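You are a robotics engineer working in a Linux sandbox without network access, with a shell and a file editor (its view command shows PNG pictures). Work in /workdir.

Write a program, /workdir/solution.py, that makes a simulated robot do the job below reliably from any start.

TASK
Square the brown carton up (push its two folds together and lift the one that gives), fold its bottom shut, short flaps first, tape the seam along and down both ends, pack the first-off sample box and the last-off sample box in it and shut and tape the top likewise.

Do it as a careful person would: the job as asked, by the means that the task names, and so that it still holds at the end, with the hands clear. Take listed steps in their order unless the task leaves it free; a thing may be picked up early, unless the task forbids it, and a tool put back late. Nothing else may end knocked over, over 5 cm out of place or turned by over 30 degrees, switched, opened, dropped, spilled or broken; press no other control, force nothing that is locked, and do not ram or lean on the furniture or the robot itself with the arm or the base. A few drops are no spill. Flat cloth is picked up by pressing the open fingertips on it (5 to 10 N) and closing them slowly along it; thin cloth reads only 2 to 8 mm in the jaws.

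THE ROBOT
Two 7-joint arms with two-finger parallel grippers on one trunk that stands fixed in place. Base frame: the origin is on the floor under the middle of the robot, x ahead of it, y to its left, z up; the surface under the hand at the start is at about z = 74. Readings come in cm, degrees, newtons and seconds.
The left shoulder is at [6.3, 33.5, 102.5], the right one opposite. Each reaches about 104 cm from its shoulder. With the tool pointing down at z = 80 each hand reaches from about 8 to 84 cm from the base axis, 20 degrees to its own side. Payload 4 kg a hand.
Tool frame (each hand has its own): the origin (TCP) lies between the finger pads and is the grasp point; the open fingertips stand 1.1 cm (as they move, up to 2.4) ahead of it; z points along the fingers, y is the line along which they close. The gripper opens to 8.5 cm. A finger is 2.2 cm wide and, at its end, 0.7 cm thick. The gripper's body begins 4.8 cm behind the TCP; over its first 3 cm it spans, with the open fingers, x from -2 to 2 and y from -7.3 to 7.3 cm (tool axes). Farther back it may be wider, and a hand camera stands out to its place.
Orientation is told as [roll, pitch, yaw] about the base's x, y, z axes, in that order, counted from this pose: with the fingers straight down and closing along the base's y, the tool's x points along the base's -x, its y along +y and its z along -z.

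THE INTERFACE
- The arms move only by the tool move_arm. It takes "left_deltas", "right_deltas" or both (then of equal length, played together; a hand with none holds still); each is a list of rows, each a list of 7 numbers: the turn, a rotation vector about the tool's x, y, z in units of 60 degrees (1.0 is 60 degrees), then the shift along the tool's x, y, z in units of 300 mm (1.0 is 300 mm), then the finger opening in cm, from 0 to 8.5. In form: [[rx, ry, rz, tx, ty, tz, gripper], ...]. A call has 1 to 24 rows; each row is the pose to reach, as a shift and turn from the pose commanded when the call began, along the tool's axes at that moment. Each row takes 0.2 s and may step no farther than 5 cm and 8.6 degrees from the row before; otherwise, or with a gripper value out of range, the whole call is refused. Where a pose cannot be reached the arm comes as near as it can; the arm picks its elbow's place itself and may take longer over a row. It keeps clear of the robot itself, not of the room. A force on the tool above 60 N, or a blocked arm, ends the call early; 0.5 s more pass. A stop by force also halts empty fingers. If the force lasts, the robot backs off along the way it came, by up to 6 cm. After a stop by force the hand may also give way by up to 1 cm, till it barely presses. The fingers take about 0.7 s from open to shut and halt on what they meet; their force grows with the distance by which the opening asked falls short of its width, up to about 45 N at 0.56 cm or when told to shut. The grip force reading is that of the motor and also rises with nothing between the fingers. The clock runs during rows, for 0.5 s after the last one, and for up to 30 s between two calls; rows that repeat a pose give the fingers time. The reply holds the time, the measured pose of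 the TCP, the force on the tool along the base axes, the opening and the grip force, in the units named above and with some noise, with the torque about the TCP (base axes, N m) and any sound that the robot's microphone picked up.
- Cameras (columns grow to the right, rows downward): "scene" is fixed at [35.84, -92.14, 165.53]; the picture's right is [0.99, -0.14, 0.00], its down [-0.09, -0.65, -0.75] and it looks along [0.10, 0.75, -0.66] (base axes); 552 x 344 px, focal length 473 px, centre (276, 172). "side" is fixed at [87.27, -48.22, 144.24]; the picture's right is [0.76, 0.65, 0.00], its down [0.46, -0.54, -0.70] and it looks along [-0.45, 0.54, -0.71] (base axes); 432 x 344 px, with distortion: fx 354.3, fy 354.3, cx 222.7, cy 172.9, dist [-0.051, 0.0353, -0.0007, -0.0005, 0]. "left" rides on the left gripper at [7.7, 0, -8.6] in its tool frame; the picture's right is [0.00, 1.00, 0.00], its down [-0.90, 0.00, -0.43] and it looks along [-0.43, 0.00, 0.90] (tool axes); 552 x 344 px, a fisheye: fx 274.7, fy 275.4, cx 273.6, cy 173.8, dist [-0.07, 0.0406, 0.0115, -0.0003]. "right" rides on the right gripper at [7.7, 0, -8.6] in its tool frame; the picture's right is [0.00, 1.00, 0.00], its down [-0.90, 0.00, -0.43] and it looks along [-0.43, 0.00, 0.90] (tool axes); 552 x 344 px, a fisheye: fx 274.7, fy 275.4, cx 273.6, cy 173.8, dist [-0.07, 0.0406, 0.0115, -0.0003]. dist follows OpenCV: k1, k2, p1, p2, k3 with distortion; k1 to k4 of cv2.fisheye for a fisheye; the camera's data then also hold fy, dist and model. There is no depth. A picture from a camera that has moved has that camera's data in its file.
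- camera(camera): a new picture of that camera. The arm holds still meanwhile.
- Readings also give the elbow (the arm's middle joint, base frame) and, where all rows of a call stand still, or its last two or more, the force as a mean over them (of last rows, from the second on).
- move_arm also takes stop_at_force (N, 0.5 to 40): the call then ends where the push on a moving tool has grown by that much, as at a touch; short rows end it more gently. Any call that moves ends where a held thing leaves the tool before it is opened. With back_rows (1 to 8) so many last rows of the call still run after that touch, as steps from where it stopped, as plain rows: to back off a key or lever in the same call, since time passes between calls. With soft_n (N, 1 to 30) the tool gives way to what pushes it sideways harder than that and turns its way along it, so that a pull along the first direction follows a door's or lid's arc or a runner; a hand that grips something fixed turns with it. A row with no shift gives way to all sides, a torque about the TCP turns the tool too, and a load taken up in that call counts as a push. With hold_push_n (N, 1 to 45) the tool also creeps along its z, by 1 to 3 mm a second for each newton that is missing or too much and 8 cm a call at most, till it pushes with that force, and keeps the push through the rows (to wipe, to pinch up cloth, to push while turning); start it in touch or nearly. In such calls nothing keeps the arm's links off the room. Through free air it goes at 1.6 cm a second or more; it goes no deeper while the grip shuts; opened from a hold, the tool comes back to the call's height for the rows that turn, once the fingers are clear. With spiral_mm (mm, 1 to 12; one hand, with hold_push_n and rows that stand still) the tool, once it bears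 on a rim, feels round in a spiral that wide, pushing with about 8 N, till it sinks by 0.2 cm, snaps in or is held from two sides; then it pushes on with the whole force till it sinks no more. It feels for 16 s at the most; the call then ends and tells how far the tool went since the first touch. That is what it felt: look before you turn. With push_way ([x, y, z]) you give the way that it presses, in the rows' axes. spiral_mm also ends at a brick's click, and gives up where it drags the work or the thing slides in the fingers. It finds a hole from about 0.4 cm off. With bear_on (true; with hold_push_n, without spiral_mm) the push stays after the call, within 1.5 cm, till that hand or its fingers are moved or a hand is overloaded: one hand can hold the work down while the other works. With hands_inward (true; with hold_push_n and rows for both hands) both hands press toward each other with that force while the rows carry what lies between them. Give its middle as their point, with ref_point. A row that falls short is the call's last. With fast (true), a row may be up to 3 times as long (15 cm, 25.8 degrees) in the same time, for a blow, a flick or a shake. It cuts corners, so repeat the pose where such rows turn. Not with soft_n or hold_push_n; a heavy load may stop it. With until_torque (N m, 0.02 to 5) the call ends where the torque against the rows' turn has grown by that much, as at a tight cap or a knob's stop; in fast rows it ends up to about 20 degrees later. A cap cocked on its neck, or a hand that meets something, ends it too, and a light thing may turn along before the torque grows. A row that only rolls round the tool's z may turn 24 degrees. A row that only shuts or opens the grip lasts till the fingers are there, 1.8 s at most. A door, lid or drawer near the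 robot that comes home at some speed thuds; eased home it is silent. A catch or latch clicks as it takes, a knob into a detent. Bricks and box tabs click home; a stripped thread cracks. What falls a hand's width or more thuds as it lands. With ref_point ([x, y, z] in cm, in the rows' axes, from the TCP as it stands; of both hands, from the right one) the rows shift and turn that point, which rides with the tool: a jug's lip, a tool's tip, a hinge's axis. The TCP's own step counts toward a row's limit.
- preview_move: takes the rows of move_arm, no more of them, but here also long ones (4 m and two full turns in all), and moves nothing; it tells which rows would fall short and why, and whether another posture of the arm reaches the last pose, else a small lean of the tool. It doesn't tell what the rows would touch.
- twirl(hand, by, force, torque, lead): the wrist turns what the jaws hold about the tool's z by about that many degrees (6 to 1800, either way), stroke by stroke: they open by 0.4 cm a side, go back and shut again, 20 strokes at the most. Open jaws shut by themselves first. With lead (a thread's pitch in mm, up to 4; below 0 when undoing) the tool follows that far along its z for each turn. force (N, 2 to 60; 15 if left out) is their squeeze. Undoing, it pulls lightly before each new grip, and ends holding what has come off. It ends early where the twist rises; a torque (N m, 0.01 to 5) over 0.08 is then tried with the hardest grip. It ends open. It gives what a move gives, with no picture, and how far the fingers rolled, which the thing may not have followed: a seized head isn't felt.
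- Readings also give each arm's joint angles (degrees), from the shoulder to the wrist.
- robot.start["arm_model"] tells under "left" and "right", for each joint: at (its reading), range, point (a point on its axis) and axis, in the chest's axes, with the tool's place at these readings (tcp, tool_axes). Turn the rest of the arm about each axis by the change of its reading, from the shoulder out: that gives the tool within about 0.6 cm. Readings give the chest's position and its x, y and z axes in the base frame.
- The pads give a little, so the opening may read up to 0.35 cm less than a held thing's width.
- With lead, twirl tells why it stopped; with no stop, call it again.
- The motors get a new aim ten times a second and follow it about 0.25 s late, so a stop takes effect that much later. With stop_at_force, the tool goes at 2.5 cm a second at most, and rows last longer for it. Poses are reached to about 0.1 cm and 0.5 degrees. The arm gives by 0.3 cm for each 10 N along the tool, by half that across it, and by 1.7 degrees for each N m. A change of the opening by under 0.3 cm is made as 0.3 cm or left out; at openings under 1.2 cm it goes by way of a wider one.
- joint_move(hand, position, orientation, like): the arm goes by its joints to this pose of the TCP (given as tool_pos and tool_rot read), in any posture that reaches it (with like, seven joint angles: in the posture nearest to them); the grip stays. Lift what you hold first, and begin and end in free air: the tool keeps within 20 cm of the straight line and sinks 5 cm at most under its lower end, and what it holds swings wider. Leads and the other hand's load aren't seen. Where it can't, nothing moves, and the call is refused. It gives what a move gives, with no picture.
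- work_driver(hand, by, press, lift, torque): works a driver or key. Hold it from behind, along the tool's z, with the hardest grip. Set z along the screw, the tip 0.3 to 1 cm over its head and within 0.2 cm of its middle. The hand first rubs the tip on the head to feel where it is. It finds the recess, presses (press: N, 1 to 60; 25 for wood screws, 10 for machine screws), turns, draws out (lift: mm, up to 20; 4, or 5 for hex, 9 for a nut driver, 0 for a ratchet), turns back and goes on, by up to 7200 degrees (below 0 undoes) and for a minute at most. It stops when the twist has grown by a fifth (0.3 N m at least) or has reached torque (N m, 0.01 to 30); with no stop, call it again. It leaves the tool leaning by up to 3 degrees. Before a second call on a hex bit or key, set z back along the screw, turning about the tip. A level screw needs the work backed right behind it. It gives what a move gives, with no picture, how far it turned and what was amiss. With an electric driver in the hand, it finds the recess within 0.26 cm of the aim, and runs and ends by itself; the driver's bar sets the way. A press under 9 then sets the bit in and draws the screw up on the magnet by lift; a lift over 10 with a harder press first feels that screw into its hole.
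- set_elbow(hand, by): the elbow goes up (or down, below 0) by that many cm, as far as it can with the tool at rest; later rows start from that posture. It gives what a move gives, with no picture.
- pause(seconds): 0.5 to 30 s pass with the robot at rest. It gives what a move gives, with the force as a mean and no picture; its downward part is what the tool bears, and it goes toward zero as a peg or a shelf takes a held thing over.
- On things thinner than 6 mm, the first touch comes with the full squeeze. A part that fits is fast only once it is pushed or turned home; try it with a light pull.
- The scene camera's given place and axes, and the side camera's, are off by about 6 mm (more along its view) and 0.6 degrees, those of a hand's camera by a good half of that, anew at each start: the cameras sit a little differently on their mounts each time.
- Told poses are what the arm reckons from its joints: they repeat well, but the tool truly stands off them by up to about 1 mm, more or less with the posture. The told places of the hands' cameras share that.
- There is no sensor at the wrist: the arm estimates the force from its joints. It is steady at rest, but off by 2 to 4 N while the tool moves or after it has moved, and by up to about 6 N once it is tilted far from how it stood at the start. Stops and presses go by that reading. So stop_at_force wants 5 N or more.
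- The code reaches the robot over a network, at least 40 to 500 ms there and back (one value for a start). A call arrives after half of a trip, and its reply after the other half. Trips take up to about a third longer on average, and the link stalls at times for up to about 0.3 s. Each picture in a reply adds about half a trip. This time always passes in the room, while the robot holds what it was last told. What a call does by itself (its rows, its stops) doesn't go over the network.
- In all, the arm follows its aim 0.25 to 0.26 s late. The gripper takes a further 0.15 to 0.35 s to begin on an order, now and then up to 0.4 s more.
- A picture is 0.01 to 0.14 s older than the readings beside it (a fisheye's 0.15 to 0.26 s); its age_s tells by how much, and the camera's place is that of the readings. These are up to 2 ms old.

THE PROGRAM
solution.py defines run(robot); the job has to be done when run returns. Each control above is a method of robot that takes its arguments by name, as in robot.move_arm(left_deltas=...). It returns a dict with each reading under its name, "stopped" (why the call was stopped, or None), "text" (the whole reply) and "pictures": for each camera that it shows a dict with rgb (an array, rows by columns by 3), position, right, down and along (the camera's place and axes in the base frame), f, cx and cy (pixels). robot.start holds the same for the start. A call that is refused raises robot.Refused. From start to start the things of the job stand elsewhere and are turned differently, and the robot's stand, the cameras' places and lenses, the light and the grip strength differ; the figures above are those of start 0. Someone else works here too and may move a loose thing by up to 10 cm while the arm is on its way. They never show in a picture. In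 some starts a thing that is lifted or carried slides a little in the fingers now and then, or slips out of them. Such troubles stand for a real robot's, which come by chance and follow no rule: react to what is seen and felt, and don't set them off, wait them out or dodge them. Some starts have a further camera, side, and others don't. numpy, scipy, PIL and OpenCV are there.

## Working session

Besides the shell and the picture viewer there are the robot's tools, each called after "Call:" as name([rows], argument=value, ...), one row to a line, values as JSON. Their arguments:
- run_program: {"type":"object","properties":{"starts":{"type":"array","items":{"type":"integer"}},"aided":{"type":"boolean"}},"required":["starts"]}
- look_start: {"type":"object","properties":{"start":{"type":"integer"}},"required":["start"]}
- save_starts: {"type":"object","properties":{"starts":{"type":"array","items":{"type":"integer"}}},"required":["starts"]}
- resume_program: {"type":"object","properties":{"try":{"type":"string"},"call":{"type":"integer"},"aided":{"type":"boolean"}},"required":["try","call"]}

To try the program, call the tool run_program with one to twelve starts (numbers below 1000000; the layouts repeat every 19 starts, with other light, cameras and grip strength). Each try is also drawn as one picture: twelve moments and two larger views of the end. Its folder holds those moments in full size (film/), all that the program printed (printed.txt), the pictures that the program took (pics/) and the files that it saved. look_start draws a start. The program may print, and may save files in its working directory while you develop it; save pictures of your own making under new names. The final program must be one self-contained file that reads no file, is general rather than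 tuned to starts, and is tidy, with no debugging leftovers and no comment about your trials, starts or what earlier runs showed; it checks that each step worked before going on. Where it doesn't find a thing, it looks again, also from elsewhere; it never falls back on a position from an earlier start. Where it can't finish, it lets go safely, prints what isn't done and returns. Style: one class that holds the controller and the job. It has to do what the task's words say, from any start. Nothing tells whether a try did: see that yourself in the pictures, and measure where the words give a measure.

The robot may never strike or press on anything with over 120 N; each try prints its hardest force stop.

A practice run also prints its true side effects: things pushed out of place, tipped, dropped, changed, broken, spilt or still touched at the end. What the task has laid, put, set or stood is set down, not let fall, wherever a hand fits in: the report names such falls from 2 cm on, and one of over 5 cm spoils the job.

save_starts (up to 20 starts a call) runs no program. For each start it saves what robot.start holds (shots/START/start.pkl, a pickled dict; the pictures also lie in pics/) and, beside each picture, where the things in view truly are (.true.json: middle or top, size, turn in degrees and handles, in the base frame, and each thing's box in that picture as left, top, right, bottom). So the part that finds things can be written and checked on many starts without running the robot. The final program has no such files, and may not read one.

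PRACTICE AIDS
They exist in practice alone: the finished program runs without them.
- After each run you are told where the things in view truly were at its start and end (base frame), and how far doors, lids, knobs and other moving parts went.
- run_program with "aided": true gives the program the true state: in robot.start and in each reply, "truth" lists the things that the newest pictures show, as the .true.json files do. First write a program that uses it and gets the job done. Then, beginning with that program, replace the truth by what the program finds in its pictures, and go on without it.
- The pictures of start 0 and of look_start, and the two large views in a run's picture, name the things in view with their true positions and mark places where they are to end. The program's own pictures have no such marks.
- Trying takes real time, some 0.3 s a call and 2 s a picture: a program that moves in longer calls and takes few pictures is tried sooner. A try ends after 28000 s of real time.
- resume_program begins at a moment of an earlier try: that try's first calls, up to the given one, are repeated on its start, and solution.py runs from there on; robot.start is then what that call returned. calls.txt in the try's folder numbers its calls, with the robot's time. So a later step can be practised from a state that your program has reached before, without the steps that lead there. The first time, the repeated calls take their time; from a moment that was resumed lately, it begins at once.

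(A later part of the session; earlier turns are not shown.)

```bash
cd /workdir && cat mk.py dev.py x.py sm.sh L.sh D.sh ed.py tp.py
```

```text
#!/usr/bin/env python3
# mk.py last [rundir step|pNNN ...] [+aid] [+x]  -> solution.py (dev build); several (rundir, moment) pairs allowed
import sys,base64,pickle,glob,time
a=[x for x in sys.argv[1:] if x[0]!='+']; ex=[x[1:]+'.py' for x in sys.argv[1:] if x[0]=='+']
st={}
for run,m in zip(a[1::2],a[2::2]):
    d=glob.glob('/workdir/runs/%s*'%run)[0]
    if m[0]=='p':
        p=pickle.load(open(glob.glob(f'{d}/{m}_*.pkl')[0],'rb')); S=dict(step=None,calls=int(m[1:]),state=p['state'],T=p['truth'])
    else:
        S=pickle.load(open(f'{d}/state{m}.pk','rb'))
    if 't' not in S: S['t']=[float(l.split()[1]) for l in open(d+'/calls.txt') if l.split()[0]==str(S['calls'])][0]
    st[S['t']]=base64.b64encode(pickle.dumps(S)).decode(); print('resume',d[9:],'call',S['calls'])
src=''.join(open('/workdir/'+f).read() for f in ['job.py','dev.py']+ex)+f'\nLAST={a[0]}\nSTATE={st!r}\n'
compile(src,'s','exec'); open('/workdir/solution.py','w').write(src); print(time.strftime('%T'))

import pickle, sys, base64, traceback, time
_LOG=[]
def log(*a):
    if not _LOG: _LOG.append(open('log.txt','w'))
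    _LOG[0].write(' '.join(map(str,a))+'\n'); _LOG[0].flush()
LOC={'front bottom flap':(0,-5.05,-7),'front top flap':(0,5.05,-7),'back bottom flap':(0,-5.05,7),'back top flap':(0,5.05,7),
 'left bottom flap':(-10,-4.7,0),'left top flap':(-10,4.7,0),'right bottom flap':(10,-4.7,0),'right top flap':(10,4.7,0),'right wall':(10,0,-7),'back wall':(10,0,7),'left wall':(-10,0,7)}
fm=lambda v,n=1:','.join('%.*f'%(n,x) for x in v)
class Spy:
    def __init__(s,robot,job,n):
        s.r=robot; s.job=job; s.n=n; s.start=robot.start; s.Refused=robot.Refused; s.T={}; s.cur={}; s.up(robot.start)
    def dog(s):
        if s.n>1500: raise KeyboardInterrupt('watchdog')
    def up(s,r):
        s.cur={t['name']:t for t in r.get('truth',[])}
        for n in('red tape gun','first-off sample box','last-off sample box','leaflet'):
            if n in s.cur and n in s.T:
                a,b=s.T[n],s.cur[n]; d=np.linalg.norm(np.subtract(a['centre'],b['centre']))
                if (d>.4 or abs(a['tilt']-b['tilt'])>3) and (b['centre'][2]<78 or n=='leaflet') and (a['centre'][2]<78 or b['tilt']>3 or n=='leaflet'): log('   @@',s.n,n,a['centre'],a['yaw'],'->',b['centre'],b['yaw'],b['tilt'])
        s.T.update(s.cur)
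    def who(s):
        f=sys._getframe(2); out=[]
        while f:
            n=f.f_code.co_name
            if n not in('play','go','swing','set_gap','rise','pause','picture','stroke','approach','see','see_from','grip','set_down','<listcomp>','<dictcomp>','<lambda>'): return '%s:%d'%(n[:12],f.f_lineno)
            f=f.f_back
    def angs(s):
        T=s.cur; c=T.get('brown carton')
        if not c: return ''
        g=lambda n:('%.0f'%T['brown carton '+n]['now'] if 'brown carton '+n in T else '-')
        w=[T['brown carton '+n]['now'] for n in('right wall','left wall') if 'brown carton '+n in T]+[180-T['brown carton '+n]['now'] for n in('back wall',) if 'brown carton '+n in T]
        return '|C %s y%.0f t%s W%s B%s T%s'%(fm(c['centre']),c['yaw'],c['tilt'],'%.0f'%w[0] if w else '-',*[','.join(g(n+' '+e+' flap') for n in('left','right','front','back')) for e in('bottom','top')])
    def move_arm(s,**k):
        s.dog(); r=s.r.move_arm(**k); s.n+=1; s.up(r); w=s.who()
        hs=[h for h in HANDS if h+'_deltas' in k]
        log(s.n,w,'t%.0f'%r['t'],*['|%s %s F%s g%.2f M%.2f'%(h[0],fm(r[h+'_tool_pos']),fm(r[h+'_contact_force'],0),r[h+'_finger_gap'],np.array(r[h+'_moment'])@s.job.n) for h in hs],s.angs(),'||',*[h[0]+' '+fm(r[h+'_joint angles'],0) for h in hs],*(['|||G',fm(s.cur['red tape gun']['centre']),s.cur['red tape gun']['yaw'],s.cur['red tape gun']['tilt']] if 'red tape gun' in s.cur and s.job.held.get('right',[''])[0]=='tape gun' else []))
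        ex=[l for l in r['text'].split('\n') if l and not l.startswith(('t:','stops so far','left_','right_','chest','left joints allow','right joints allow'))]
        if ex: log('   >>',s.n,w,' / '.join(ex)[:260])
        for h in hs:
            q=np.array(r[h+'_joint angles']); lim=s.job.arms[h]['range']
            if min((q-lim[:,0]).min(),(lim[:,1]-q).min())<3 or abs(q[4])>120: log('   !q',s.n,w,h,fm(q,0))
        return r
    def pause(s,**k):
        s.dog(); r=s.r.pause(**k); s.n+=1; s.up(r); return r
    def set_elbow(s,**k):
        s.dog(); e=s.job.now[k['hand']+'_elbow']; r=s.r.set_elbow(**k); s.n+=1; s.up(r); log(s.n,'set_elbow',k['hand'],fm(e),'->',fm(r[k['hand']+'_elbow']),fm(r[k['hand']+'_joint angles'],0)); return r
    def joint_move(s,**k):
        s.dog(); r=s.r.joint_move(**k); s.n+=1; s.up(r); log(s.n,'joint_move',k['hand'],fm(r[k['hand']+'_joint angles'],0)); return r
    def camera(s,camera):
        s.dog(); r=s.r.camera(camera=camera); s.n+=1; s.up(r); j=s.job; p=dict(r['pictures'][camera])
        p['rgb']=cv2.imencode('.png',p['rgb'])[1]
        pickle.dump(dict(pic=p,truth=dict(s.T),seen=list(s.cur),who=s.who(),hand=camera,now={k:v for k,v in j.now.items() if k not in('pictures','truth')},state=j.state()),open('p%03d_%s.pkl'%(s.n,camera),'wb'))
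        return r
class Dev(Job):
    def __init__(s,robot):
        st=pickle.loads(base64.b64decode(STATE[min(STATE,key=lambda t:abs(t-robot.start.get('t',0)))])) if STATE else None
        s.saved=st; spy=Spy(robot,s,st['calls'] if st else 0); Job.__init__(s,spy)
        if st:
            for k in('gun','gun_home'):
                if st['state'][k] and not isinstance(st['state'][k][2],str): st['state'][k]=(*st['state'][k][:2],'right way up')
        if st: s.__dict__.update(st['state']); spy.T={**st['T'],**spy.T}
    def arm_models(s): return s.saved['state']['arms'] if s.saved else Job.arm_models(s)
    def state(s): return {k:v for k,v in s.__dict__.items() if k not in('robot','now','saved','views')}
    def carton_error(s):
        T=s.robot.cur
        if s.stance=='flat':
            if 'brown carton' not in T: return ''
            c=T['brown carton']; u=rot(Z,c['yaw'])@X; o=np.array(c['centre'])+7*u
        else:
            A=[l for n,l in LOC.items() if 'brown carton '+n in T]; P=[T['brown carton '+n]['pivot'] for n in LOC if 'brown carton '+n in T]
            if len(A)<4: return ''
            A=np.array(A,float); P=np.array(P); M=Rotation.align_vectors(P-P.mean(0),A-A.mean(0))[0].as_matrix(); o=P.mean(0)-M@A.mean(0); u=unit(M[:,0]*[1,1,0])
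        return 'err %s %.1f'%(fm((s.at-o)[:2],2),heading(u,s.u))
    def thing_error(s,n,at,way,m):
        t=s.robot.cur.get(n)
        return 'err %s %.1f tilt %d'%(fm((at-t['centre'])[:2],2),(heading(rot(Z,t['yaw'])@X,way)+m/2)%m-m/2,t['tilt']) if t else ''
    def find_carton(s):
        Job.find_carton(s); log('   #carton',s.robot.n,s.stance,fm(s.at[:2]),'%.0f'%heading(X,s.u),'W%.0f'%s.corner,fm(s.flaps,0),'q%.2f'%Q[0],s.carton_error())
    def find_box(s,c,v):
        r=Job.find_box(s,c,v); b=s.boxes.get(c); log('   #box',s.robot.n,c,r,*([fm(b[0][:2]),b[2],s.thing_error(NAMES[c],b[0],b[1],180)] if r else [])); return r
    def find_gun(s,v,*a):
        del QS[:]; r=Job.find_gun(s,v,*a); log('   #gun',s.robot.n,r,'q'+fm(QS,2),*([fm(s.gun[0][:2]),s.gun[2],s.thing_error('red tape gun',*s.gun[:2],360)] if r else [])); return r
    def find_hub(s):
        h=Job.find_hub(s); t=s.robot.cur.get('red tape gun'); p,R=s.pose('right')
        log('   #hub',s.robot.n,fm(h,2),s.now['right_grasp_force'],fm(R.T@(t['centre']-p)) if t else ''); return h
    def survey(s):
        Job.survey(s); log('   #survey',fm(s.fold_spot[:2]),fm(s.tape_spot[:2]),s.park_line,fm(s.mount['left'],2),fm(s.mount['right'],2))
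    def run(s):
        steps=s.steps()
        def keep(i): pickle.dump(dict(step=i,calls=s.robot.n,state=s.state(),T=s.robot.T,t=s.now['t']),open('state%d.pk'%i,'wb'))
        try:
            if s.saved and s.saved['step'] is None: return EXP(s)
            if s.saved and s.stance!='flat': s.find_carton()
            for i in range(s.saved['step'] if s.saved else 0,min(len(steps),LAST+1)):
                keep(i); log('==',i,steps[i][0],'call',s.robot.n,time.strftime('%T'))
                if not s.attempt(*steps[i]): log('== GAVE UP'); return s.let_go()
            keep(i+1); log('== end call',s.robot.n)
            if 'AFTER' in globals(): AFTER(s)
        except BaseException: log('== FAIL',traceback.format_exc()[-700:])
Q=[0]; QS=[]; _fit=fit
def fit(*a):
    r=_fit(*a); Q[0]=r[1]; QS.append(r[1]); return r
_print=print
def print(*a): _print(*a); log('   ??',*a)
def run(robot): Dev(robot).run()
def AFTER(s):
    s.swivel(s.tape_spot, rot(Z,210)@X)
    rng=np.random.default_rng(int(abs(s.gun[0][0])*100))
    for i in range(8):
        try:
            s.stand_by('left'); s.stand_by('right'); s.take_gun(); s.roller=GUN_ROLLER-GUN_GRIP
            p=s.hoist_path(); k=rng.integers(5,8) if i%3==0 else 7
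            s.skim(4.2,*p[:k],*([(lambda a,b,f:(a[0]+(b[0]-a[0])*f,blend(a[1],b[1],f),0.))(p[-1],s.beside_carton(),rng.uniform(.2,1))] if i%3 else []))
            if i>6:
                a,b=s.aim['right'],s.gun_pose(-12,4,-5,6); f=rng.uniform(.1,.4); s.go(right=(a[0]+(b[0]-a[0])*f,blend(a[1],b[1],f),0.))
        except RuntimeError as e: log('   ?? setup',e)
        s.held.clear(); s.set_gap('right',3); s.pause(1); t=s.robot.T['red tape gun']
        log('== drop',i,'call',s.robot.n,fm(s.aim['right'][0]),'->',t['centre'],t['yaw'],t['tilt'])
        first=[1]
        def act():
            if first: first.pop(); raise RuntimeError('test drop')
            s.move_gun()
        if not s.attempt('recover',act,lambda:not first and s.gun_lies(s.gun_place())): log('== GAVE UP'); return
    log('== drops done')
EXP=AFTER
#!/bin/bash
# summary of a batch: sm.sh 031
for d in runs/$1_*; do echo "--- ${d#runs/}"; grep -E '@@|>>|#roller|Error|^ *(raise|assert)|not done|^== end|\?\?' $d/log.txt | grep -v 'heard: rip[, rip]*$' | grep -v 'heard: snap$' | sed -e 's/; the commanded pose is now the measured one//; s/(1 is at the shoulder)//; s/, approached as far as the arm can//; s/rip[, ]*/r/g; s/^ *//' | cut -c1-${2:-150} | head -${3:-14}; echo "   flips: $(grep -c "!q" $d/log.txt)"; done
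L () 
{ 
    awk -v a=$2 -v b=$3 '($1>=a && $1<=b) || ($1==">>" && $2>=a && $2<=b)' runs/$1/log.txt | sed -e 's/ B[-0-9,]* T[-0-9,]*//; s/ M[-0-9.]*//g' | cut -c1-${4:-170}
}
J () 
{ 
    awk -v a=$2 -v b=$3 '$1>=a && $1<=b' runs/$1/log.txt | grep "|$4\|elbow" | python3 -c "
import sys,re
h='$4'
for l in sys.stdin:
    m=re.search(r'\|'+h+r' (\S+)',l); q=re.search(r'\|\|.*\b'+h+r' (\S+)',l)
    print(*l.split()[:2],m and m.group(1),q and q.group(1))
"
}
# D run a b : compact log
D(){ sed -n "/^$2 /,/^$3 /p" runs/$1/log.txt | sed -e 's/|C [^|]*//; s/; the commanded pose is now the measured one//; s/ M[-0-9.]*//g; s/red tape gun/gun/' | grep -v "^[0-9]* \(view_carton\|look_around\|stand_by\|let_go\)\|#box\|#carton" | cut -c1-${4:-150}; }
import sys
def edit(*pairs,f='/workdir/job.py'):
    s=open(f).read()
    for a,b in zip(pairs[::2],pairs[1::2]):
        assert s.count(a)==1,(s.count(a),a)
        s=s.replace(a,b)
    compile(s,f,'exec'); open(f,'w').write(s)
def between(a,b,new,f='/workdir/job.py'):
    s=open(f).read(); assert s.count(a)==1,a; i=s.index(a); j=s.index(b,i)
    s=s[:i]+new+s[j:]; compile(s,f,'exec'); open(f,'w').write(s)
#!/usr/bin/env python3
# tp.py run-prefix... -> unfolded tape strips (left wall | top | right wall) after each taping
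exec(open('/workdir/vt.py').read())
ims=[]; r=.115
for d in [d for a in sys.argv[1:] for d in sorted(glob.glob('/workdir/runs/%s*'%a))]:
    L=open(d+'/log.txt').read().split('\n'); taped=False
    for l in L:
        if re.match(r'\d+ tape:',l): taped=True
        if taped and '#carton' in l:
            taped=False; w=l.split(); k=int(w[1])
            if w[2] not in('inverted','upright'): continue
            V=[load('%s/p%03d_%s.pkl'%(d,k-1+i,h))['pic'] for i,h in enumerate(HANDS)]
            at=np.array([*map(float,w[3].split(',')),TABLE]); u=rot(Z,float(w[4]))@X; n=np.cross(Z,u); rim=at+(MIDDLE[w[2]]+TALL)*Z; a=np.arange(-5.5,5.5,r)
            P=[sample(V[0],V[0]['rgb'],patch(rim-10.35*u,n,a,Z,np.arange(-8.5,.4,r))),sample(V[0],V[0]['rgb'],patch(rim+.7*Z,n,a,u,np.arange(-10.35,0,r))),
               sample(V[1],V[1]['rgb'],patch(rim+.7*Z,n,a,u,np.arange(0,10.35,r))),sample(V[1],V[1]['rgb'],patch(rim+10.35*u,n,a,Z,np.arange(.4,-8.5,-r)))]
            for i in(0,2): P[i][:6,-1]=255
            im=np.uint8(np.hstack(P)); im[-1]=0; im[:,-2:]=0
            cv2.putText(im,'%s %s %d'%(d.split('start')[-1],w[2][:3],k),(2,92),0,.4,(255,255,0),1); ims.append(im)
mont(ims,min(4,len(ims)),1)
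```

```bash
cd /workdir && ls runs | tail -5 && grep -n "blocked" runs/042*/log.txt | cut -c1-250; n=$(grep "blocked" runs/042*/log.txt | head -1 | awk '{print $2}'); source D.sh; D $(basename runs/042*) $((n-8)) $((n+3)) 200
```

```text
038_start4
039_start2
040_start4
041_start17
042_start4
272:   >> 438 skim:1148 stopped in row 2 (right hand): the arm was blocked; the commanded pose is now the measured one
```

View /workdir/start0/pics/000_scene.png

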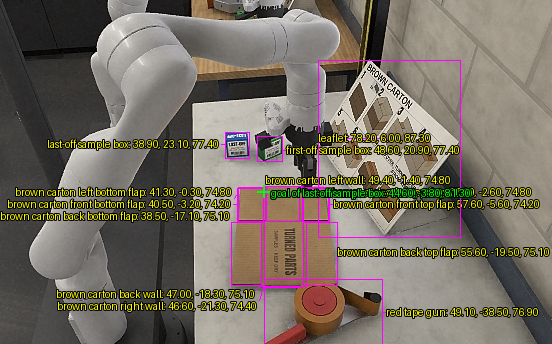

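```bash
cd /workdir && sed -n 258,278p runs/042*/log.txt | sed -e 's/|C [^|]*//; s/ M[-0-9.]*//g' | cut -c1-200; ls runs/042*/ | head -20
```

```text
428 take_gun:1122 t1047 |r 39.4,-53.3,93.8 F0,1,-1 g4.60 || r -64,24,-44,105,19,58,159
   #gun 430 True q0.81 35.0,-53.6 upside down err 0.41,-0.05 -0.7 tilt 174
431 take_gun:1126 t1051 |r 39.6,-54.3,89.7 F-0,1,1 g4.60 || r -62,29,-41,108,23,52,157
   #gun 433 True q0.78 35.1,-53.5 upside down err 0.36,0.01 -1.0 tilt 176
   @@ 434 red tape gun [34.7, -53.5, 76.7] 147.0 -> [34.5, -53.9, 76.8] 147.0 174
434 take_gun:1133 t1061 |r 44.8,-61.8,76.8 F0,-0,-1 g4.60 || r -56,49,-31,98,34,43,156
   @@ 435 red tape gun [34.5, -53.9, 76.8] 147.0 -> [34.8, -53.5, 76.8] 148.0 177
435 take_gun:1135 t1063 |r 44.7,-61.8,77.0 F-0,-1,-2 g2.20 || r -56,49,-31,98,34,43,156
   @@ 436 red tape gun [34.8, -53.5, 76.8] 148.0 -> [34.9, -53.4, 77.2] 147.0 176
436 skim:1144 t1064 |r 44.8,-61.8,79.1 F-0,2,-4 g2.20 || r -57,46,-33,98,33,45,156 |||G 34.9,-53.4,77.2 147.0 176
   @@ 437 red tape gun [34.9, -53.4, 77.2] 147.0 -> [25.6, -46.5, 77.4] 82.0 174
437 skim:1148 t1070 |r 22.2,-58.2,79.3 F-25,-8,2 g5.32 || r -55,28,-2,131,11,23,79 |||G 25.6,-46.5,77.4 82.0 174
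   @@ 438 red tape gun [25.6, -46.5, 77.4] 82.0 -> [37.5, -48.2, 76.9] 34.0 180
438 skim:1148 t1071 |r 22.1,-58.1,79.4 F-0,2,-2 g4.12 || r -54,28,-2,131,12,23,78 |||G 37.5,-48.2,76.9 34.0 180
   >> 438 skim:1148 stopped in row 2 (right hand): the arm was blocked; the commanded pose is now the measured one
   ?? While trying to recover: a hand was stopped on its way.
   @@ 439 red tape gun [37.5, -48.2, 76.9] 34.0 -> [39.6, -47.7, 76.7] 5.0 176
439 skim:1148 t1074 |r 49.0,-58.2,79.2 F1,0,-2 g0.00 || r -30,43,2,95,-2,42,43 |||G 39.6,-47.7,76.7 5.0 176
   ?? While trying to recover: the tape gun is not in the fingers.
440 let_go:1303 t1076 |r 49.0,-58.3,79.2 F1,0,-2 g2.00 || r -30,43,2,95,-2,42,43
441 let_go:1305 t1077 |r 49.1,-58.3,85.3 F-0,0,-3 g2.00 || r -30,37,2,92,-1,51,43
calls.txt
film
film.png
log.txt
p142_right.pkl
p145_right.pkl
p162_left.pkl
p163_right.pkl
p166_left.pkl
p167_right.pkl
p170_left.pkl
p171_right.pkl
p184_left.pkl
p185_right.pkl
p188_left.pkl
p189_right.pkl
p202_left.pkl
p203_right.pkl
p206_left.pkl
p207_right.pkl
```

```bash
cd /workdir && cp job.py job_043.py && ./mk.py 16 && tail -c 200 solution.py
```

```text
19:47:34
:])
Q=[0]; QS=[]; _fit=fit
def fit(*a):
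    r=_fit(*a); Q[0]=r[1]; QS.append(r[1]); return r
_print=print
def print(*a): _print(*a); log('   ??',*a)
def run(robot): Dev(robot).run()

LAST=16
STATE={}
```

Call:
run_program(starts=[10,14,8,19,22,24,25,26,28,32,35,37], aided=true)

```text
start 10: the program ran to its end; ended at 1007 s after 386 calls; force stops 0; side effects: none; picture: runs/043_start10/film.png
truly, at the start (base frame, cm): brown carton middle [39.4, -13.1, 74.2], turned -80.0 degrees; first-off sample box middle [49.5, 3.8, 77.4], turned -112.0 degrees; brown carton inside top [35.0, -13.9, 81.3], turned -80.0 degrees; last-off sample box middle [36.1, 14.5, 77.4], turned -124.0 degrees; brown carton right top flap middle [50.5, -28.4, 74.4], turned to -0.0 degrees (shut 90.0, open 0.0); brown carton back top flap middle [50.3, -25.4, 75.1], turned to 0.0 degrees (shut 90.0, open 0.0); brown carton right wall middle [42.4, -29.9, 74.4], turned to 2.0 degrees (shut 90.0, open 0.0); red tape gun middle [59.1, -52.9, 76.9], turned 6.0 degrees; brown carton back wall middle [41.8, -26.9, 75.1], turned to 178.0 degrees (shut 90.0, open 0.0); brown carton right bottom flap middle [34.3, -31.3, 74.4], turned to -0.0 degrees (shut 90.0, open 0.0); brown carton back bottom flap middle [33.3, -28.4, 75.1], turned to 0.0 degrees (shut 90.0, open 0.0); leaflet middle [73.5, -13.6, 87.3], turned -79.0 degrees; brown carton front top flap middle [47.9, -11.6, 74.2], turned to 0.0 degrees (shut 90.0, open 0.0); brown carton left top flap middle [46.9, -8.7, 74.8], turned to 0.0 degrees (shut 90.0, open 0.0); brown carton left wall middle [38.8, -10.2, 74.8], turned to 2.0 degrees (shut 90.0, open 0.0); brown carton front bottom flap middle [30.9, -14.7, 74.2], turned to 0.0 degrees (shut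 90.0, open 0.0)
truly, at the end (base frame, cm): brown carton middle [46.7, -6.3, 79.2], turned -150.0 degrees; first-off sample box middle [46.4, 1.8, 78.1], turned 30.0 degrees; brown carton inside top [43.1, 0.0, 74.8], turned -150.0 degrees; last-off sample box middle [39.6, -2.1, 78.1], turned -150.0 degrees; brown carton left top flap middle [48.8, 3.3, 83.9], turned to 89.8 degrees (shut 90.0, open 0.0); brown carton right top flap middle [37.3, -3.3, 83.9], turned to 89.8 degrees (shut 90.0, open 0.0); brown carton back top flap middle [41.2, 3.1, 84.3], turned to 90.2 degrees (shut 90.0, open 0.0); brown carton front top flap middle [44.9, -3.2, 84.3], turned to 90.1 degrees (shut 90.0, open 0.0); brown carton left wall middle [51.9, 5.0, 79.2], turned to 89.8 degrees (shut 90.0, open 0.0); brown carton right wall middle [34.2, -5.1, 79.2], turned to 89.8 degrees (shut 90.0, open 0.0); brown carton back wall middle [39.5, 6.2, 79.2], turned to 90.2 degrees (shut 90.0, open 0.0); brown carton left bottom flap middle [48.8, 3.3, 74.5], turned to 89.7 degrees (shut 90.0, open 0.0); brown carton right bottom flap middle [37.3, -3.3, 74.5], turned to 89.7 degrees (shut 90.0, open 0.0); brown carton back bottom flap middle [41.2, 3.1, 74.2], turned to 90.0 degrees (shut 90.0, open 0.0); brown carton front bottom flap middle [44.9, -3.2, 74.2], turned to 90.0 degrees (shut 90.0, open 0.0); leaflet middle [73.5, -13.6, 87.3], turned -79.0 degrees
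truly, parts that move: brown carton right top flap turns from 90 (shut) to 0 (open) degrees: -0 at the start, -0 to 103.7 on the way, 89.8 at the end; brown carton back top flap turns from 90 (shut) to 0 (open) degrees: 0 at the start, -0.5 to 90.2 on the way, 90.2 at the end; brown carton right wall turns from 90 (shut) to 0 (open) degrees: 2 at the start, 2 to 134.6 on the way, 89.8 at the end; brown carton back wall turns from 90 (shut) to 0 (open) degrees: 178 at the start, 45.4 to 178 on the way, 90.2 at the end; brown carton right bottom flap turns from 90 (shut) to 0 (open) degrees: -0 at the start, -0 to 111.4 on the way, 89.7 at the end; brown carton back bottom flap turns from 90 (shut) to 0 (open) degrees: 0 at the start, 0 to 90.3 on the way, 90 at the end; brown carton front top flap turns from 90 (shut) to 0 (open) degrees: 0 at the start, 0 to 90.2 on the way, 90.1 at the end; brown carton left top flap turns from 90 (shut) to 0 (open) degrees: 0 at the start, 0 to 103.9 on the way, 89.8 at the end

start 14: the program ran to its end; ended at 1492 s after 604 calls; force stops 0; side effects: none; picture: runs/043_start14/film.png
truly, at the start (base frame, cm): brown carton middle [51.1, -7.4, 74.2], turned -96.0 degrees; first-off sample box middle [40.2, 11.1, 77.4], turned 1.0 degrees; brown carton inside top [46.7, -6.9, 81.3], turned -96.0 degrees; last-off sample box middle [55.5, 20.7, 77.4], turned 162.0 degrees; brown carton back bottom flap middle [41.1, -20.4, 75.1], turned to 0.0 degrees (shut 90.0, open 0.0); brown carton back wall middle [49.7, -21.3, 75.1], turned to 178.0 degrees (shut 90.0, open 0.0); brown carton front bottom flap middle [42.5, -6.5, 74.2], turned to 0.0 degrees (shut 90.0, open 0.0); brown carton left bottom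 flap middle [43.2, -3.5, 74.8], turned to 0.0 degrees (shut 90.0, open 0.0); brown carton back top flap middle [58.3, -22.2, 75.1], turned to 0.0 degrees (shut 90.0, open 0.0); brown carton left wall middle [51.4, -4.4, 74.8], turned to 2.0 degrees (shut 90.0, open 0.0); brown carton front top flap middle [59.7, -8.2, 74.2], turned to 0.0 degrees (shut 90.0, open 0.0); brown carton left top flap middle [59.6, -5.2, 74.8], turned to 0.0 degrees (shut 90.0, open 0.0)
truly, at the end (base frame, cm): brown carton middle [47.0, -6.5, 79.2], turned -150.0 degrees; first-off sample box middle [47.1, 2.2, 78.1], turned -150.0 degrees; brown carton inside top [43.4, -0.3, 74.8], turned -150.0 degrees; last-off sample box middle [39.7, -2.2, 78.1], turned -150.0 degrees; brown carton left top flap middle [49.1, 3.1, 83.9], turned to 90.0 degrees (shut 90.0, open 0.0); brown carton right top flap middle [37.7, -3.6, 83.9], turned to 90.0 degrees (shut 90.0, open 0.0); brown carton back top flap middle [41.6, 2.9, 84.3], turned to 90.3 degrees (shut 90.0, open 0.0); brown carton front top flap middle [45.2, -3.4, 84.3], turned to 90.3 degrees (shut 90.0, open 0.0); brown carton left wall middle [52.2, 4.9, 79.2], turned to 89.9 degrees (shut 90.0, open 0.0); brown carton right wall middle [34.6, -5.4, 79.2], turned to 89.9 degrees (shut 90.0, open 0.0); brown carton back wall middle [39.8, 6.0, 79.2], turned to 90.1 degrees (shut 90.0, open 0.0); brown carton left bottom flap middle [49.1, 3.1, 74.5], turned to 89.7 degrees (shut 90.0, open 0.0); brown carton back bottom flap middle [41.6, 2.9, 74.2], turned to 90.0 degrees (shut 90.0, open 0.0); brown carton front bottom flap middle [45.2, -3.4, 74.2], turned to 90.0 degrees (shut 90.0, open 0.0); leaflet middle [80.8, -5.9, 87.3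], turned -88.0 degrees
truly, parts that move: brown carton back bottom flap turns from 90 (shut) to 0 (open) degrees: 0 at the start, 0 to 90.3 on the way, 90 at the end; brown carton back wall turns from 90 (shut) to 0 (open) degrees: 178 at the start, 45 to 178 on the way, 90.1 at the end; brown carton front bottom flap turns from 90 (shut) to 0 (open) degrees: 0 at the start, -0.3 to 90.3 on the way, 90 at the end; brown carton left bottom flap turns from 90 (shut) to 0 (open) degrees: 0 at the start, 0 to 111 on the way, 89.7 at the end; brown carton back top flap turns from 90 (shut) to 0 (open) degrees: 0 at the start, -0.5 to 90.3 on the way, 90.3 at the end; brown carton left wall turns from 90 (shut) to 0 (open) degrees: 2 at the start, 2 to 135 on the way, 89.9 at the end; brown carton front top flap turns from 90 (shut) to 0 (open) degrees: 0 at the start, -0.7 to 90.3 on the way, 90.3 at the end; brown carton left top flap turns from 90 (shut) to 0 (open) degrees: 0 at the start, 0 to 105.3 on the way, 90 at the end
While trying to tape the bottom: the tape gun is not in the fingers.
While trying to tape the top: the tape gun is not in the fingers.
While trying to tape the top: a hand cannot reach where it has to go.
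While trying to tape the top: the tape gun is not in the fingers.

start 8: the program ran to its end; ended at 1255 s after 492 calls; force stops 0; side effects: sample carton front top is still touched; picture: runs/043_start8/film.png
truly, at the start (base frame, cm): brown carton middle [56.1, -2.6, 74.2], turned -106.0 degrees; first-off sample box middle [43.5, 25.0, 77.4], turned -2.0 degrees; brown carton inside top [51.9, -1.4, 81.3], turned -106.0 degrees; last-off sample box middle [49.2, 13.7, 77.4], turned 87.0 degrees; brown carton back wall middle [52.3, -16.1, 75.1], turned to 178.0 degrees (shut 90.0, open 0.0); brown carton right wall middle [51.5, -19.0, 74.4], turned to 2.0 degrees (shut 90.0, open 0.0); brown carton back bottom flap middle [44.0, -13.7, 75.1], turned to 0.0 degrees (shut 90.0, open 0.0); brown carton back top flap middle [60.6, -18.4, 75.1], turned to 0.0 degrees (shut 90.0, open 0.0); brown carton right bottom flap middle [43.5, -16.7, 74.4], turned to -0.0 degrees (shut 90.0, open 0.0); brown carton right top flap middle [59.4, -21.2, 74.4], turned to -0.0 degrees (shut 90.0, open 0.0); brown carton left bottom flap middle [49.0, 2.6, 74.8], turned to 0.0 degrees (shut 90.0, open 0.0); brown carton front bottom flap middle [47.8, -0.2, 74.2], turned to 0.0 degrees (shut 90.0, open 0.0); brown carton left wall middle [57.0, 0.3, 74.8], turned to 2.0 degrees (shut 90.0, open 0.0); brown carton front top flap middle [64.4, -5.0, 74.2], turned to 0.0 degrees (shut 90.0, open 0.0); red tape gun middle [47.5, -43.3, 76.9], turned 12.0 degrees; brown carton left top flap middle [64.9, -2.0, 74.8], turned to 0.0 degrees (shut 90.0, open 0.0)
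truly, at the end (base frame, cm): brown carton middle [23.0, -2.9, 86.1], turned -151.0 degrees; first-off sample box middle [44.1, 29.0, 77.4], turned 0.0 degrees; brown carton inside top [26.4, -9.2, 90.6], turned -151.0 degrees; last-off sample box middle [57.3, 28.9, 77.4], turned 0.0 degrees; brown carton left bottom flap middle [32.2, -6.0, 90.9], turned to 89.5 degrees (shut 90.0, open 0.0); brown carton right bottom flap middle [20.6, -12.4, 90.9], turned to 89.5 degrees (shut 90.0, open 0.0); brown carton left wall middle [35.4, -4.3, 86.1], turned to 89.7 degrees (shut 90.0, open 0.0); brown carton right wall middle [17.5, -14.1, 86.1], turned to 89.7 degrees (shut 90.0, open 0.0); brown carton front bottom flap middle [24.7, -6.0, 91.3], turned to 88.2 degrees (shut 90.0, open 0.0); brown carton back bottom flap middle [28.1, -12.4, 91.3], turned to 88.2 degrees (shut 90.0, open 0.0); brown carton back wall middle [29.8, -15.5, 86.1], turned to 90.3 degrees (shut 90.0, open 0.0); brown carton left top flap middle [35.4, -4.3, 77.9], turned to 0.0 degrees (shut 90.0, open 0.0); brown carton right top flap middle [17.5, -14.0, 77.9], turned to -0.0 degrees (shut 90.0, open 0.0); brown carton front top flap middle [23.0, -2.9, 77.5], turned to 0.3 degrees (shut 90.0, open 0.0); brown carton back top flap middle [29.8, -15.5, 77.5], turned to 0.9 degrees (shut 90.0, open 0.0)
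truly, parts that move: brown carton back wall turns from 90 (shut) to 0 (open) degrees: 178 at the start, 45 to 178 on the way, 90.3 at the end; brown carton right wall turns from 90 (shut) to 0 (open) degrees: 2 at the start, 2 to 135 on the way, 89.7 at the end; brown carton back bottom flap turns from 90 (shut) to 0 (open) degrees: 0 at the start, 0 to 90.3 on the way, 88.2 at the end; brown carton back top flap turns from 90 (shut) to 0 (open) degrees: 0 at the start, 0 to 1.4 on the way, 0.9 at the end; brown carton right bottom flap turns from 90 (shut) to 0 (open) degrees: -0 at the start, -0 to 112.9 on the way, 89.5 at the end; brown carton right top flap turns from 90 (shut) to 0 (open) degrees: -0 at the start, -0 to -0 on the way, -0 at the end; brown carton left bottom flap turns from 90 (shut) to 0 (open) degrees: 0 at the start, 0 to 112.7 on the way, 89.5 at the end; brown carton front bottom flap turns from 90 (shut) to 0 (open) degrees: 0 at the start, 0 to 90.3 on the way, 88.2 at the end
While trying to tape the bottom: the tape gun has slid in the fingers.
While trying to tape the bottom: there is nothing to press on.
While trying to tape the bottom: the tape gun is not in the fingers.
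While trying to tape the bottom: a hand cannot reach where it has to go.
While trying to tape the bottom: a hand cannot reach where it has to go.
While trying to tape the bottom: a hand cannot reach where it has to go.
While trying to tape the bottom: a hand cannot reach where it has to go.
While trying to tape the bottom: a hand cannot reach where it has to go.
While trying to tape the bottom: a hand cannot reach where it has to go.
While trying to tape the bottom: a hand cannot reach where it has to go.
While trying to tape the bottom: a hand cannot reach where it has to go.
While trying to tape the bottom: a hand cannot reach where it has to go.

start 19: the program ran to its end; ended at 1104 s after 449 calls; force stops 0; side effects: none; picture: runs/043_start19/film.png
truly, at the start (base frame, cm): brown carton middle [49.0, -4.4, 74.2], turned -98.0 degrees; first-off sample box middle [48.6, 21.0, 77.4], turned -154.0 degrees; brown carton inside top [44.6, -3.8, 81.3], turned -98.0 degrees; last-off sample box middle [38.9, 23.1, 77.4], turned 178.0 degrees; brown carton back top flap middle [55.6, -19.5, 75.1], turned to 0.0 degrees (shut 90.0, open 0.0); brown carton back wall middle [47.0, -18.3, 75.1], turned to 178.0 degrees (shut 90.0, open 0.0); brown carton right wall middle [46.6, -21.3, 74.4], turned to 2.0 degrees (shut 90.0, open 0.0); brown carton back bottom flap middle [38.5, -17.1, 75.1], turned to 0.0 degrees (shut 90.0, open 0.0); brown carton front top flap middle [57.6, -5.6, 74.2], turned to 0.0 degrees (shut 90.0, open 0.0); brown carton left top flap middle [57.6, -2.6, 74.8], turned to 0.0 degrees (shut 90.0, open 0.0); brown carton left wall middle [49.4, -1.4, 74.8], turned to 2.0 degrees (shut 90.0, open 0.0); brown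 carton right bottom flap middle [38.5, -20.1, 74.4], turned to -0.0 degrees (shut 90.0, open 0.0); brown carton front bottom flap middle [40.5, -3.2, 74.2], turned to 0.0 degrees (shut 90.0, open 0.0); red tape gun middle [49.1, -38.4, 76.9], turned 24.0 degrees; brown carton left bottom flap middle [41.3, -0.3, 74.8], turned to 0.0 degrees (shut 90.0, open 0.0); leaflet middle [78.2, 6.1, 87.3], turned -78.0 degrees
truly, at the end (base frame, cm): brown carton middle [46.7, -6.3, 79.2], turned -150.0 degrees; first-off sample box middle [46.7, 2.0, 78.1], turned 30.0 degrees; brown carton inside top [43.1, 0.0, 74.8], turned -150.0 degrees; last-off sample box middle [39.6, -2.0, 78.1], turned -150.0 degrees; brown carton left top flap middle [48.8, 3.2, 83.9], turned to 90.0 degrees (shut 90.0, open 0.0); brown carton right top flap middle [37.3, -3.3, 83.9], turned to 90.0 degrees (shut 90.0, open 0.0); brown carton back top flap middle [41.2, 3.0, 84.3], turned to 90.3 degrees (shut 90.0, open 0.0); brown carton front top flap middle [44.9, -3.2, 84.3], turned to 90.3 degrees (shut 90.0, open 0.0); brown carton left wall middle [51.9, 5.0, 79.2], turned to 89.6 degrees (shut 90.0, open 0.0); brown carton right wall middle [34.2, -5.1, 79.2], turned to 89.6 degrees (shut 90.0, open 0.0); brown carton back wall middle [39.4, 6.1, 79.2], turned to 90.4 degrees (shut 90.0, open 0.0); brown carton left bottom flap middle [48.8, 3.2, 74.5], turned to 89.7 degrees (shut 90.0, open 0.0); brown carton back bottom flap middle [41.2, 3.0, 74.2], turned to 90.0 degrees (shut 90.0, open 0.0); brown carton front bottom flap middle [44.9, -3.2, 74.2], turned to 90.0 degrees (shut 90.0, open 0.0); leaflet middle [78.2, 6.1, 87.3], turned -78.0 degrees; red tape gun middle [49.4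, -38.3, 76.9], turned 25.0 degrees
truly, parts that move: brown carton back top flap turns from 90 (shut) to 0 (open) degrees: 0 at the start, -0.1 to 90.3 on the way, 90.3 at the end; brown carton back wall turns from 90 (shut) to 0 (open) degrees: 178 at the start, 45 to 178 on the way, 90.4 at the end; brown carton right wall turns from 90 (shut) to 0 (open) degrees: 2 at the start, 2 to 135 on the way, 89.6 at the end; brown carton back bottom flap turns from 90 (shut) to 0 (open) degrees: 0 at the start, 0 to 90.3 on the way, 90 at the end; brown carton front top flap turns from 90 (shut) to 0 (open) degrees: 0 at the start, -0.5 to 90.3 on the way, 90.3 at the end; brown carton left top flap turns from 90 (shut) to 0 (open) degrees: 0 at the start, 0 to 105 on the way, 90 at the end; brown carton left wall turns from 90 (shut) to 0 (open) degrees: 2 at the start, 2 to 135 on the way, 89.6 at the end; brown carton right bottom flap turns from 90 (shut) to 0 (open) degrees: -0 at the start, -0 to 114.1 on the way, 89.7 at the end
While trying to pack the first-off sample box: the first-off sample box is not where it was.

start 22: the program ran to its end; ended at 982 s after 428 calls; force stops 0; side effects: none; picture: runs/043_start22/film.png
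truly, at the start (base frame, cm): brown carton middle [43.5, 1.8, 74.2], turned -79.0 degrees; first-off sample box middle [33.0, 26.8, 77.4], turned 150.0 degrees; brown carton inside top [39.1, 0.9, 81.3], turned -79.0 degrees; last-off sample box middle [54.5, 23.0, 77.4], turned 91.0 degrees; brown carton left bottom flap middle [34.8, 3.1, 74.8], turned to 0.0 degrees (shut 90.0, open 0.0); brown carton front bottom flap middle [35.0, 0.1, 74.2], turned to 0.0 degrees (shut 90.0, open 0.0); brown carton back bottom flap middle [37.8, -13.6, 75.1], turned to 0.0 degrees (shut 90.0, open 0.0); brown carton left wall middle [42.9, 4.8, 74.8], turned to 2.0 degrees (shut 90.0, open 0.0); brown carton back wall middle [46.2, -11.9, 75.1], turned to 178.0 degrees (shut 90.0, open 0.0); brown carton left top flap middle [51.0, 6.4, 74.8], turned to 0.0 degrees (shut 90.0, open 0.0); brown carton front top flap middle [51.9, 3.5, 74.2], turned to 0.0 degrees (shut 90.0, open 0.0); brown carton back top flap middle [54.7, -10.2, 75.1], turned to 0.0 degrees (shut 90.0, open 0.0)
truly, at the end (base frame, cm): brown carton middle [46.8, -6.1, 79.2], turned -150.0 degrees; first-off sample box middle [47.0, 2.3, 78.1], turned 31.0 degrees; brown carton inside top [43.2, 0.0, 74.8], turned -150.0 degrees; last-off sample box middle [40.0, -2.0, 78.1], turned -149.0 degrees; brown carton right top flap middle [37.5, -3.3, 83.9], turned to 89.8 degrees (shut 90.0, open 0.0); brown carton left top flap middle [48.9, 3.4, 83.9], turned to 89.8 degrees (shut 90.0, open 0.0); brown carton back top flap middle [41.4, 3.2, 84.3], turned to 90.1 degrees (shut 90.0, open 0.0); brown carton front top flap middle [45.0, -3.1, 84.3], turned to 90.1 degrees (shut 90.0, open 0.0); brown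 carton right wall middle [34.4, -5.1, 79.2], turned to 89.9 degrees (shut 90.0, open 0.0); brown carton left wall middle [52.0, 5.2, 79.2], turned to 89.9 degrees (shut 90.0, open 0.0); brown carton back wall middle [39.6, 6.2, 79.2], turned to 90.1 degrees (shut 90.0, open 0.0); brown carton left bottom flap middle [48.9, 3.4, 74.5], turned to 89.7 degrees (shut 90.0, open 0.0); brown carton front bottom flap middle [45.0, -3.1, 74.2], turned to 90.0 degrees (shut 90.0, open 0.0); brown carton back bottom flap middle [41.4, 3.2, 74.2], turned to 90.0 degrees (shut 90.0, open 0.0); leaflet middle [75.4, -3.9, 87.3], turned -91.0 degrees; red tape gun middle [43.2, -39.0, 76.9], turned 19.0 degrees
truly, parts that move: brown carton left bottom flap turns from 90 (shut) to 0 (open) degrees: 0 at the start, 0 to 113.1 on the way, 89.7 at the end; brown carton front bottom flap turns from 90 (shut) to 0 (open) degrees: 0 at the start, 0 to 90.3 on the way, 90 at the end; brown carton back bottom flap turns from 90 (shut) to 0 (open) degrees: 0 at the start, 0 to 90.3 on the way, 90 at the end; brown carton left wall turns from 90 (shut) to 0 (open) degrees: 2 at the start, 2 to 135 on the way, 89.9 at the end; brown carton back wall turns from 90 (shut) to 0 (open) degrees: 178 at the start, 45 to 178 on the way, 90.1 at the end; brown carton left top flap turns from 90 (shut) to 0 (open) degrees: 0 at the start, 0 to 104.8 on the way, 89.8 at the end; brown carton front top flap turns from 90 (shut) to 0 (open) degrees: 0 at the start, 0 to 90.2 on the way, 90.1 at the end; brown carton back top flap turns from 90 (shut) to 0 (open) degrees: 0 at the start, -0.4 to 90.2 on the way, 90.1 at the end
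While trying to pack the first-off sample box: the first-off sample box is not in the fingers.

start 24: the program ran to its end; ended at 982 s after 395 calls; force stops 0; side effects: none; picture: runs/043_start24/film.png
truly, at the start (base frame, cm): brown carton middle [38.8, 1.1, 74.2], turned -84.0 degrees; first-off sample box middle [28.3, 19.4, 77.4], turned -178.0 degrees; brown carton inside top [34.4, 0.6, 81.3], turned -84.0 degrees; last-off sample box middle [54.0, 26.7, 77.4], turned -103.0 degrees; brown carton back top flap middle [48.9, -11.9, 75.1], turned to 0.0 degrees (shut 90.0, open 0.0); brown carton back wall middle [40.3, -12.8, 75.1], turned to 178.0 degrees (shut 90.0, open 0.0); red tape gun middle [44.3, -30.2, 76.9], turned 27.0 degrees; brown carton front top flap middle [47.4, 2.0, 74.2], turned to 0.0 degrees (shut 90.0, open 0.0); leaflet middle [75.8, -1.1, 87.3], turned -91.0 degrees; brown carton left top flap middle [46.7, 5.0, 74.8], turned to 0.0 degrees (shut 90.0, open 0.0); brown carton back bottom flap middle [31.7, -13.7, 75.1], turned to 0.0 degrees (shut 90.0, open 0.0); brown carton left wall middle [38.5, 4.1, 74.8], turned to 2.0 degrees (shut 90.0, open 0.0); brown carton front bottom flap middle [30.2, 0.2, 74.2], turned to 0.0 degrees (shut 90.0, open 0.0); brown carton left bottom flap middle [30.3, 3.2, 74.8], turned to 0.0 degrees (shut 90.0, open 0.0)
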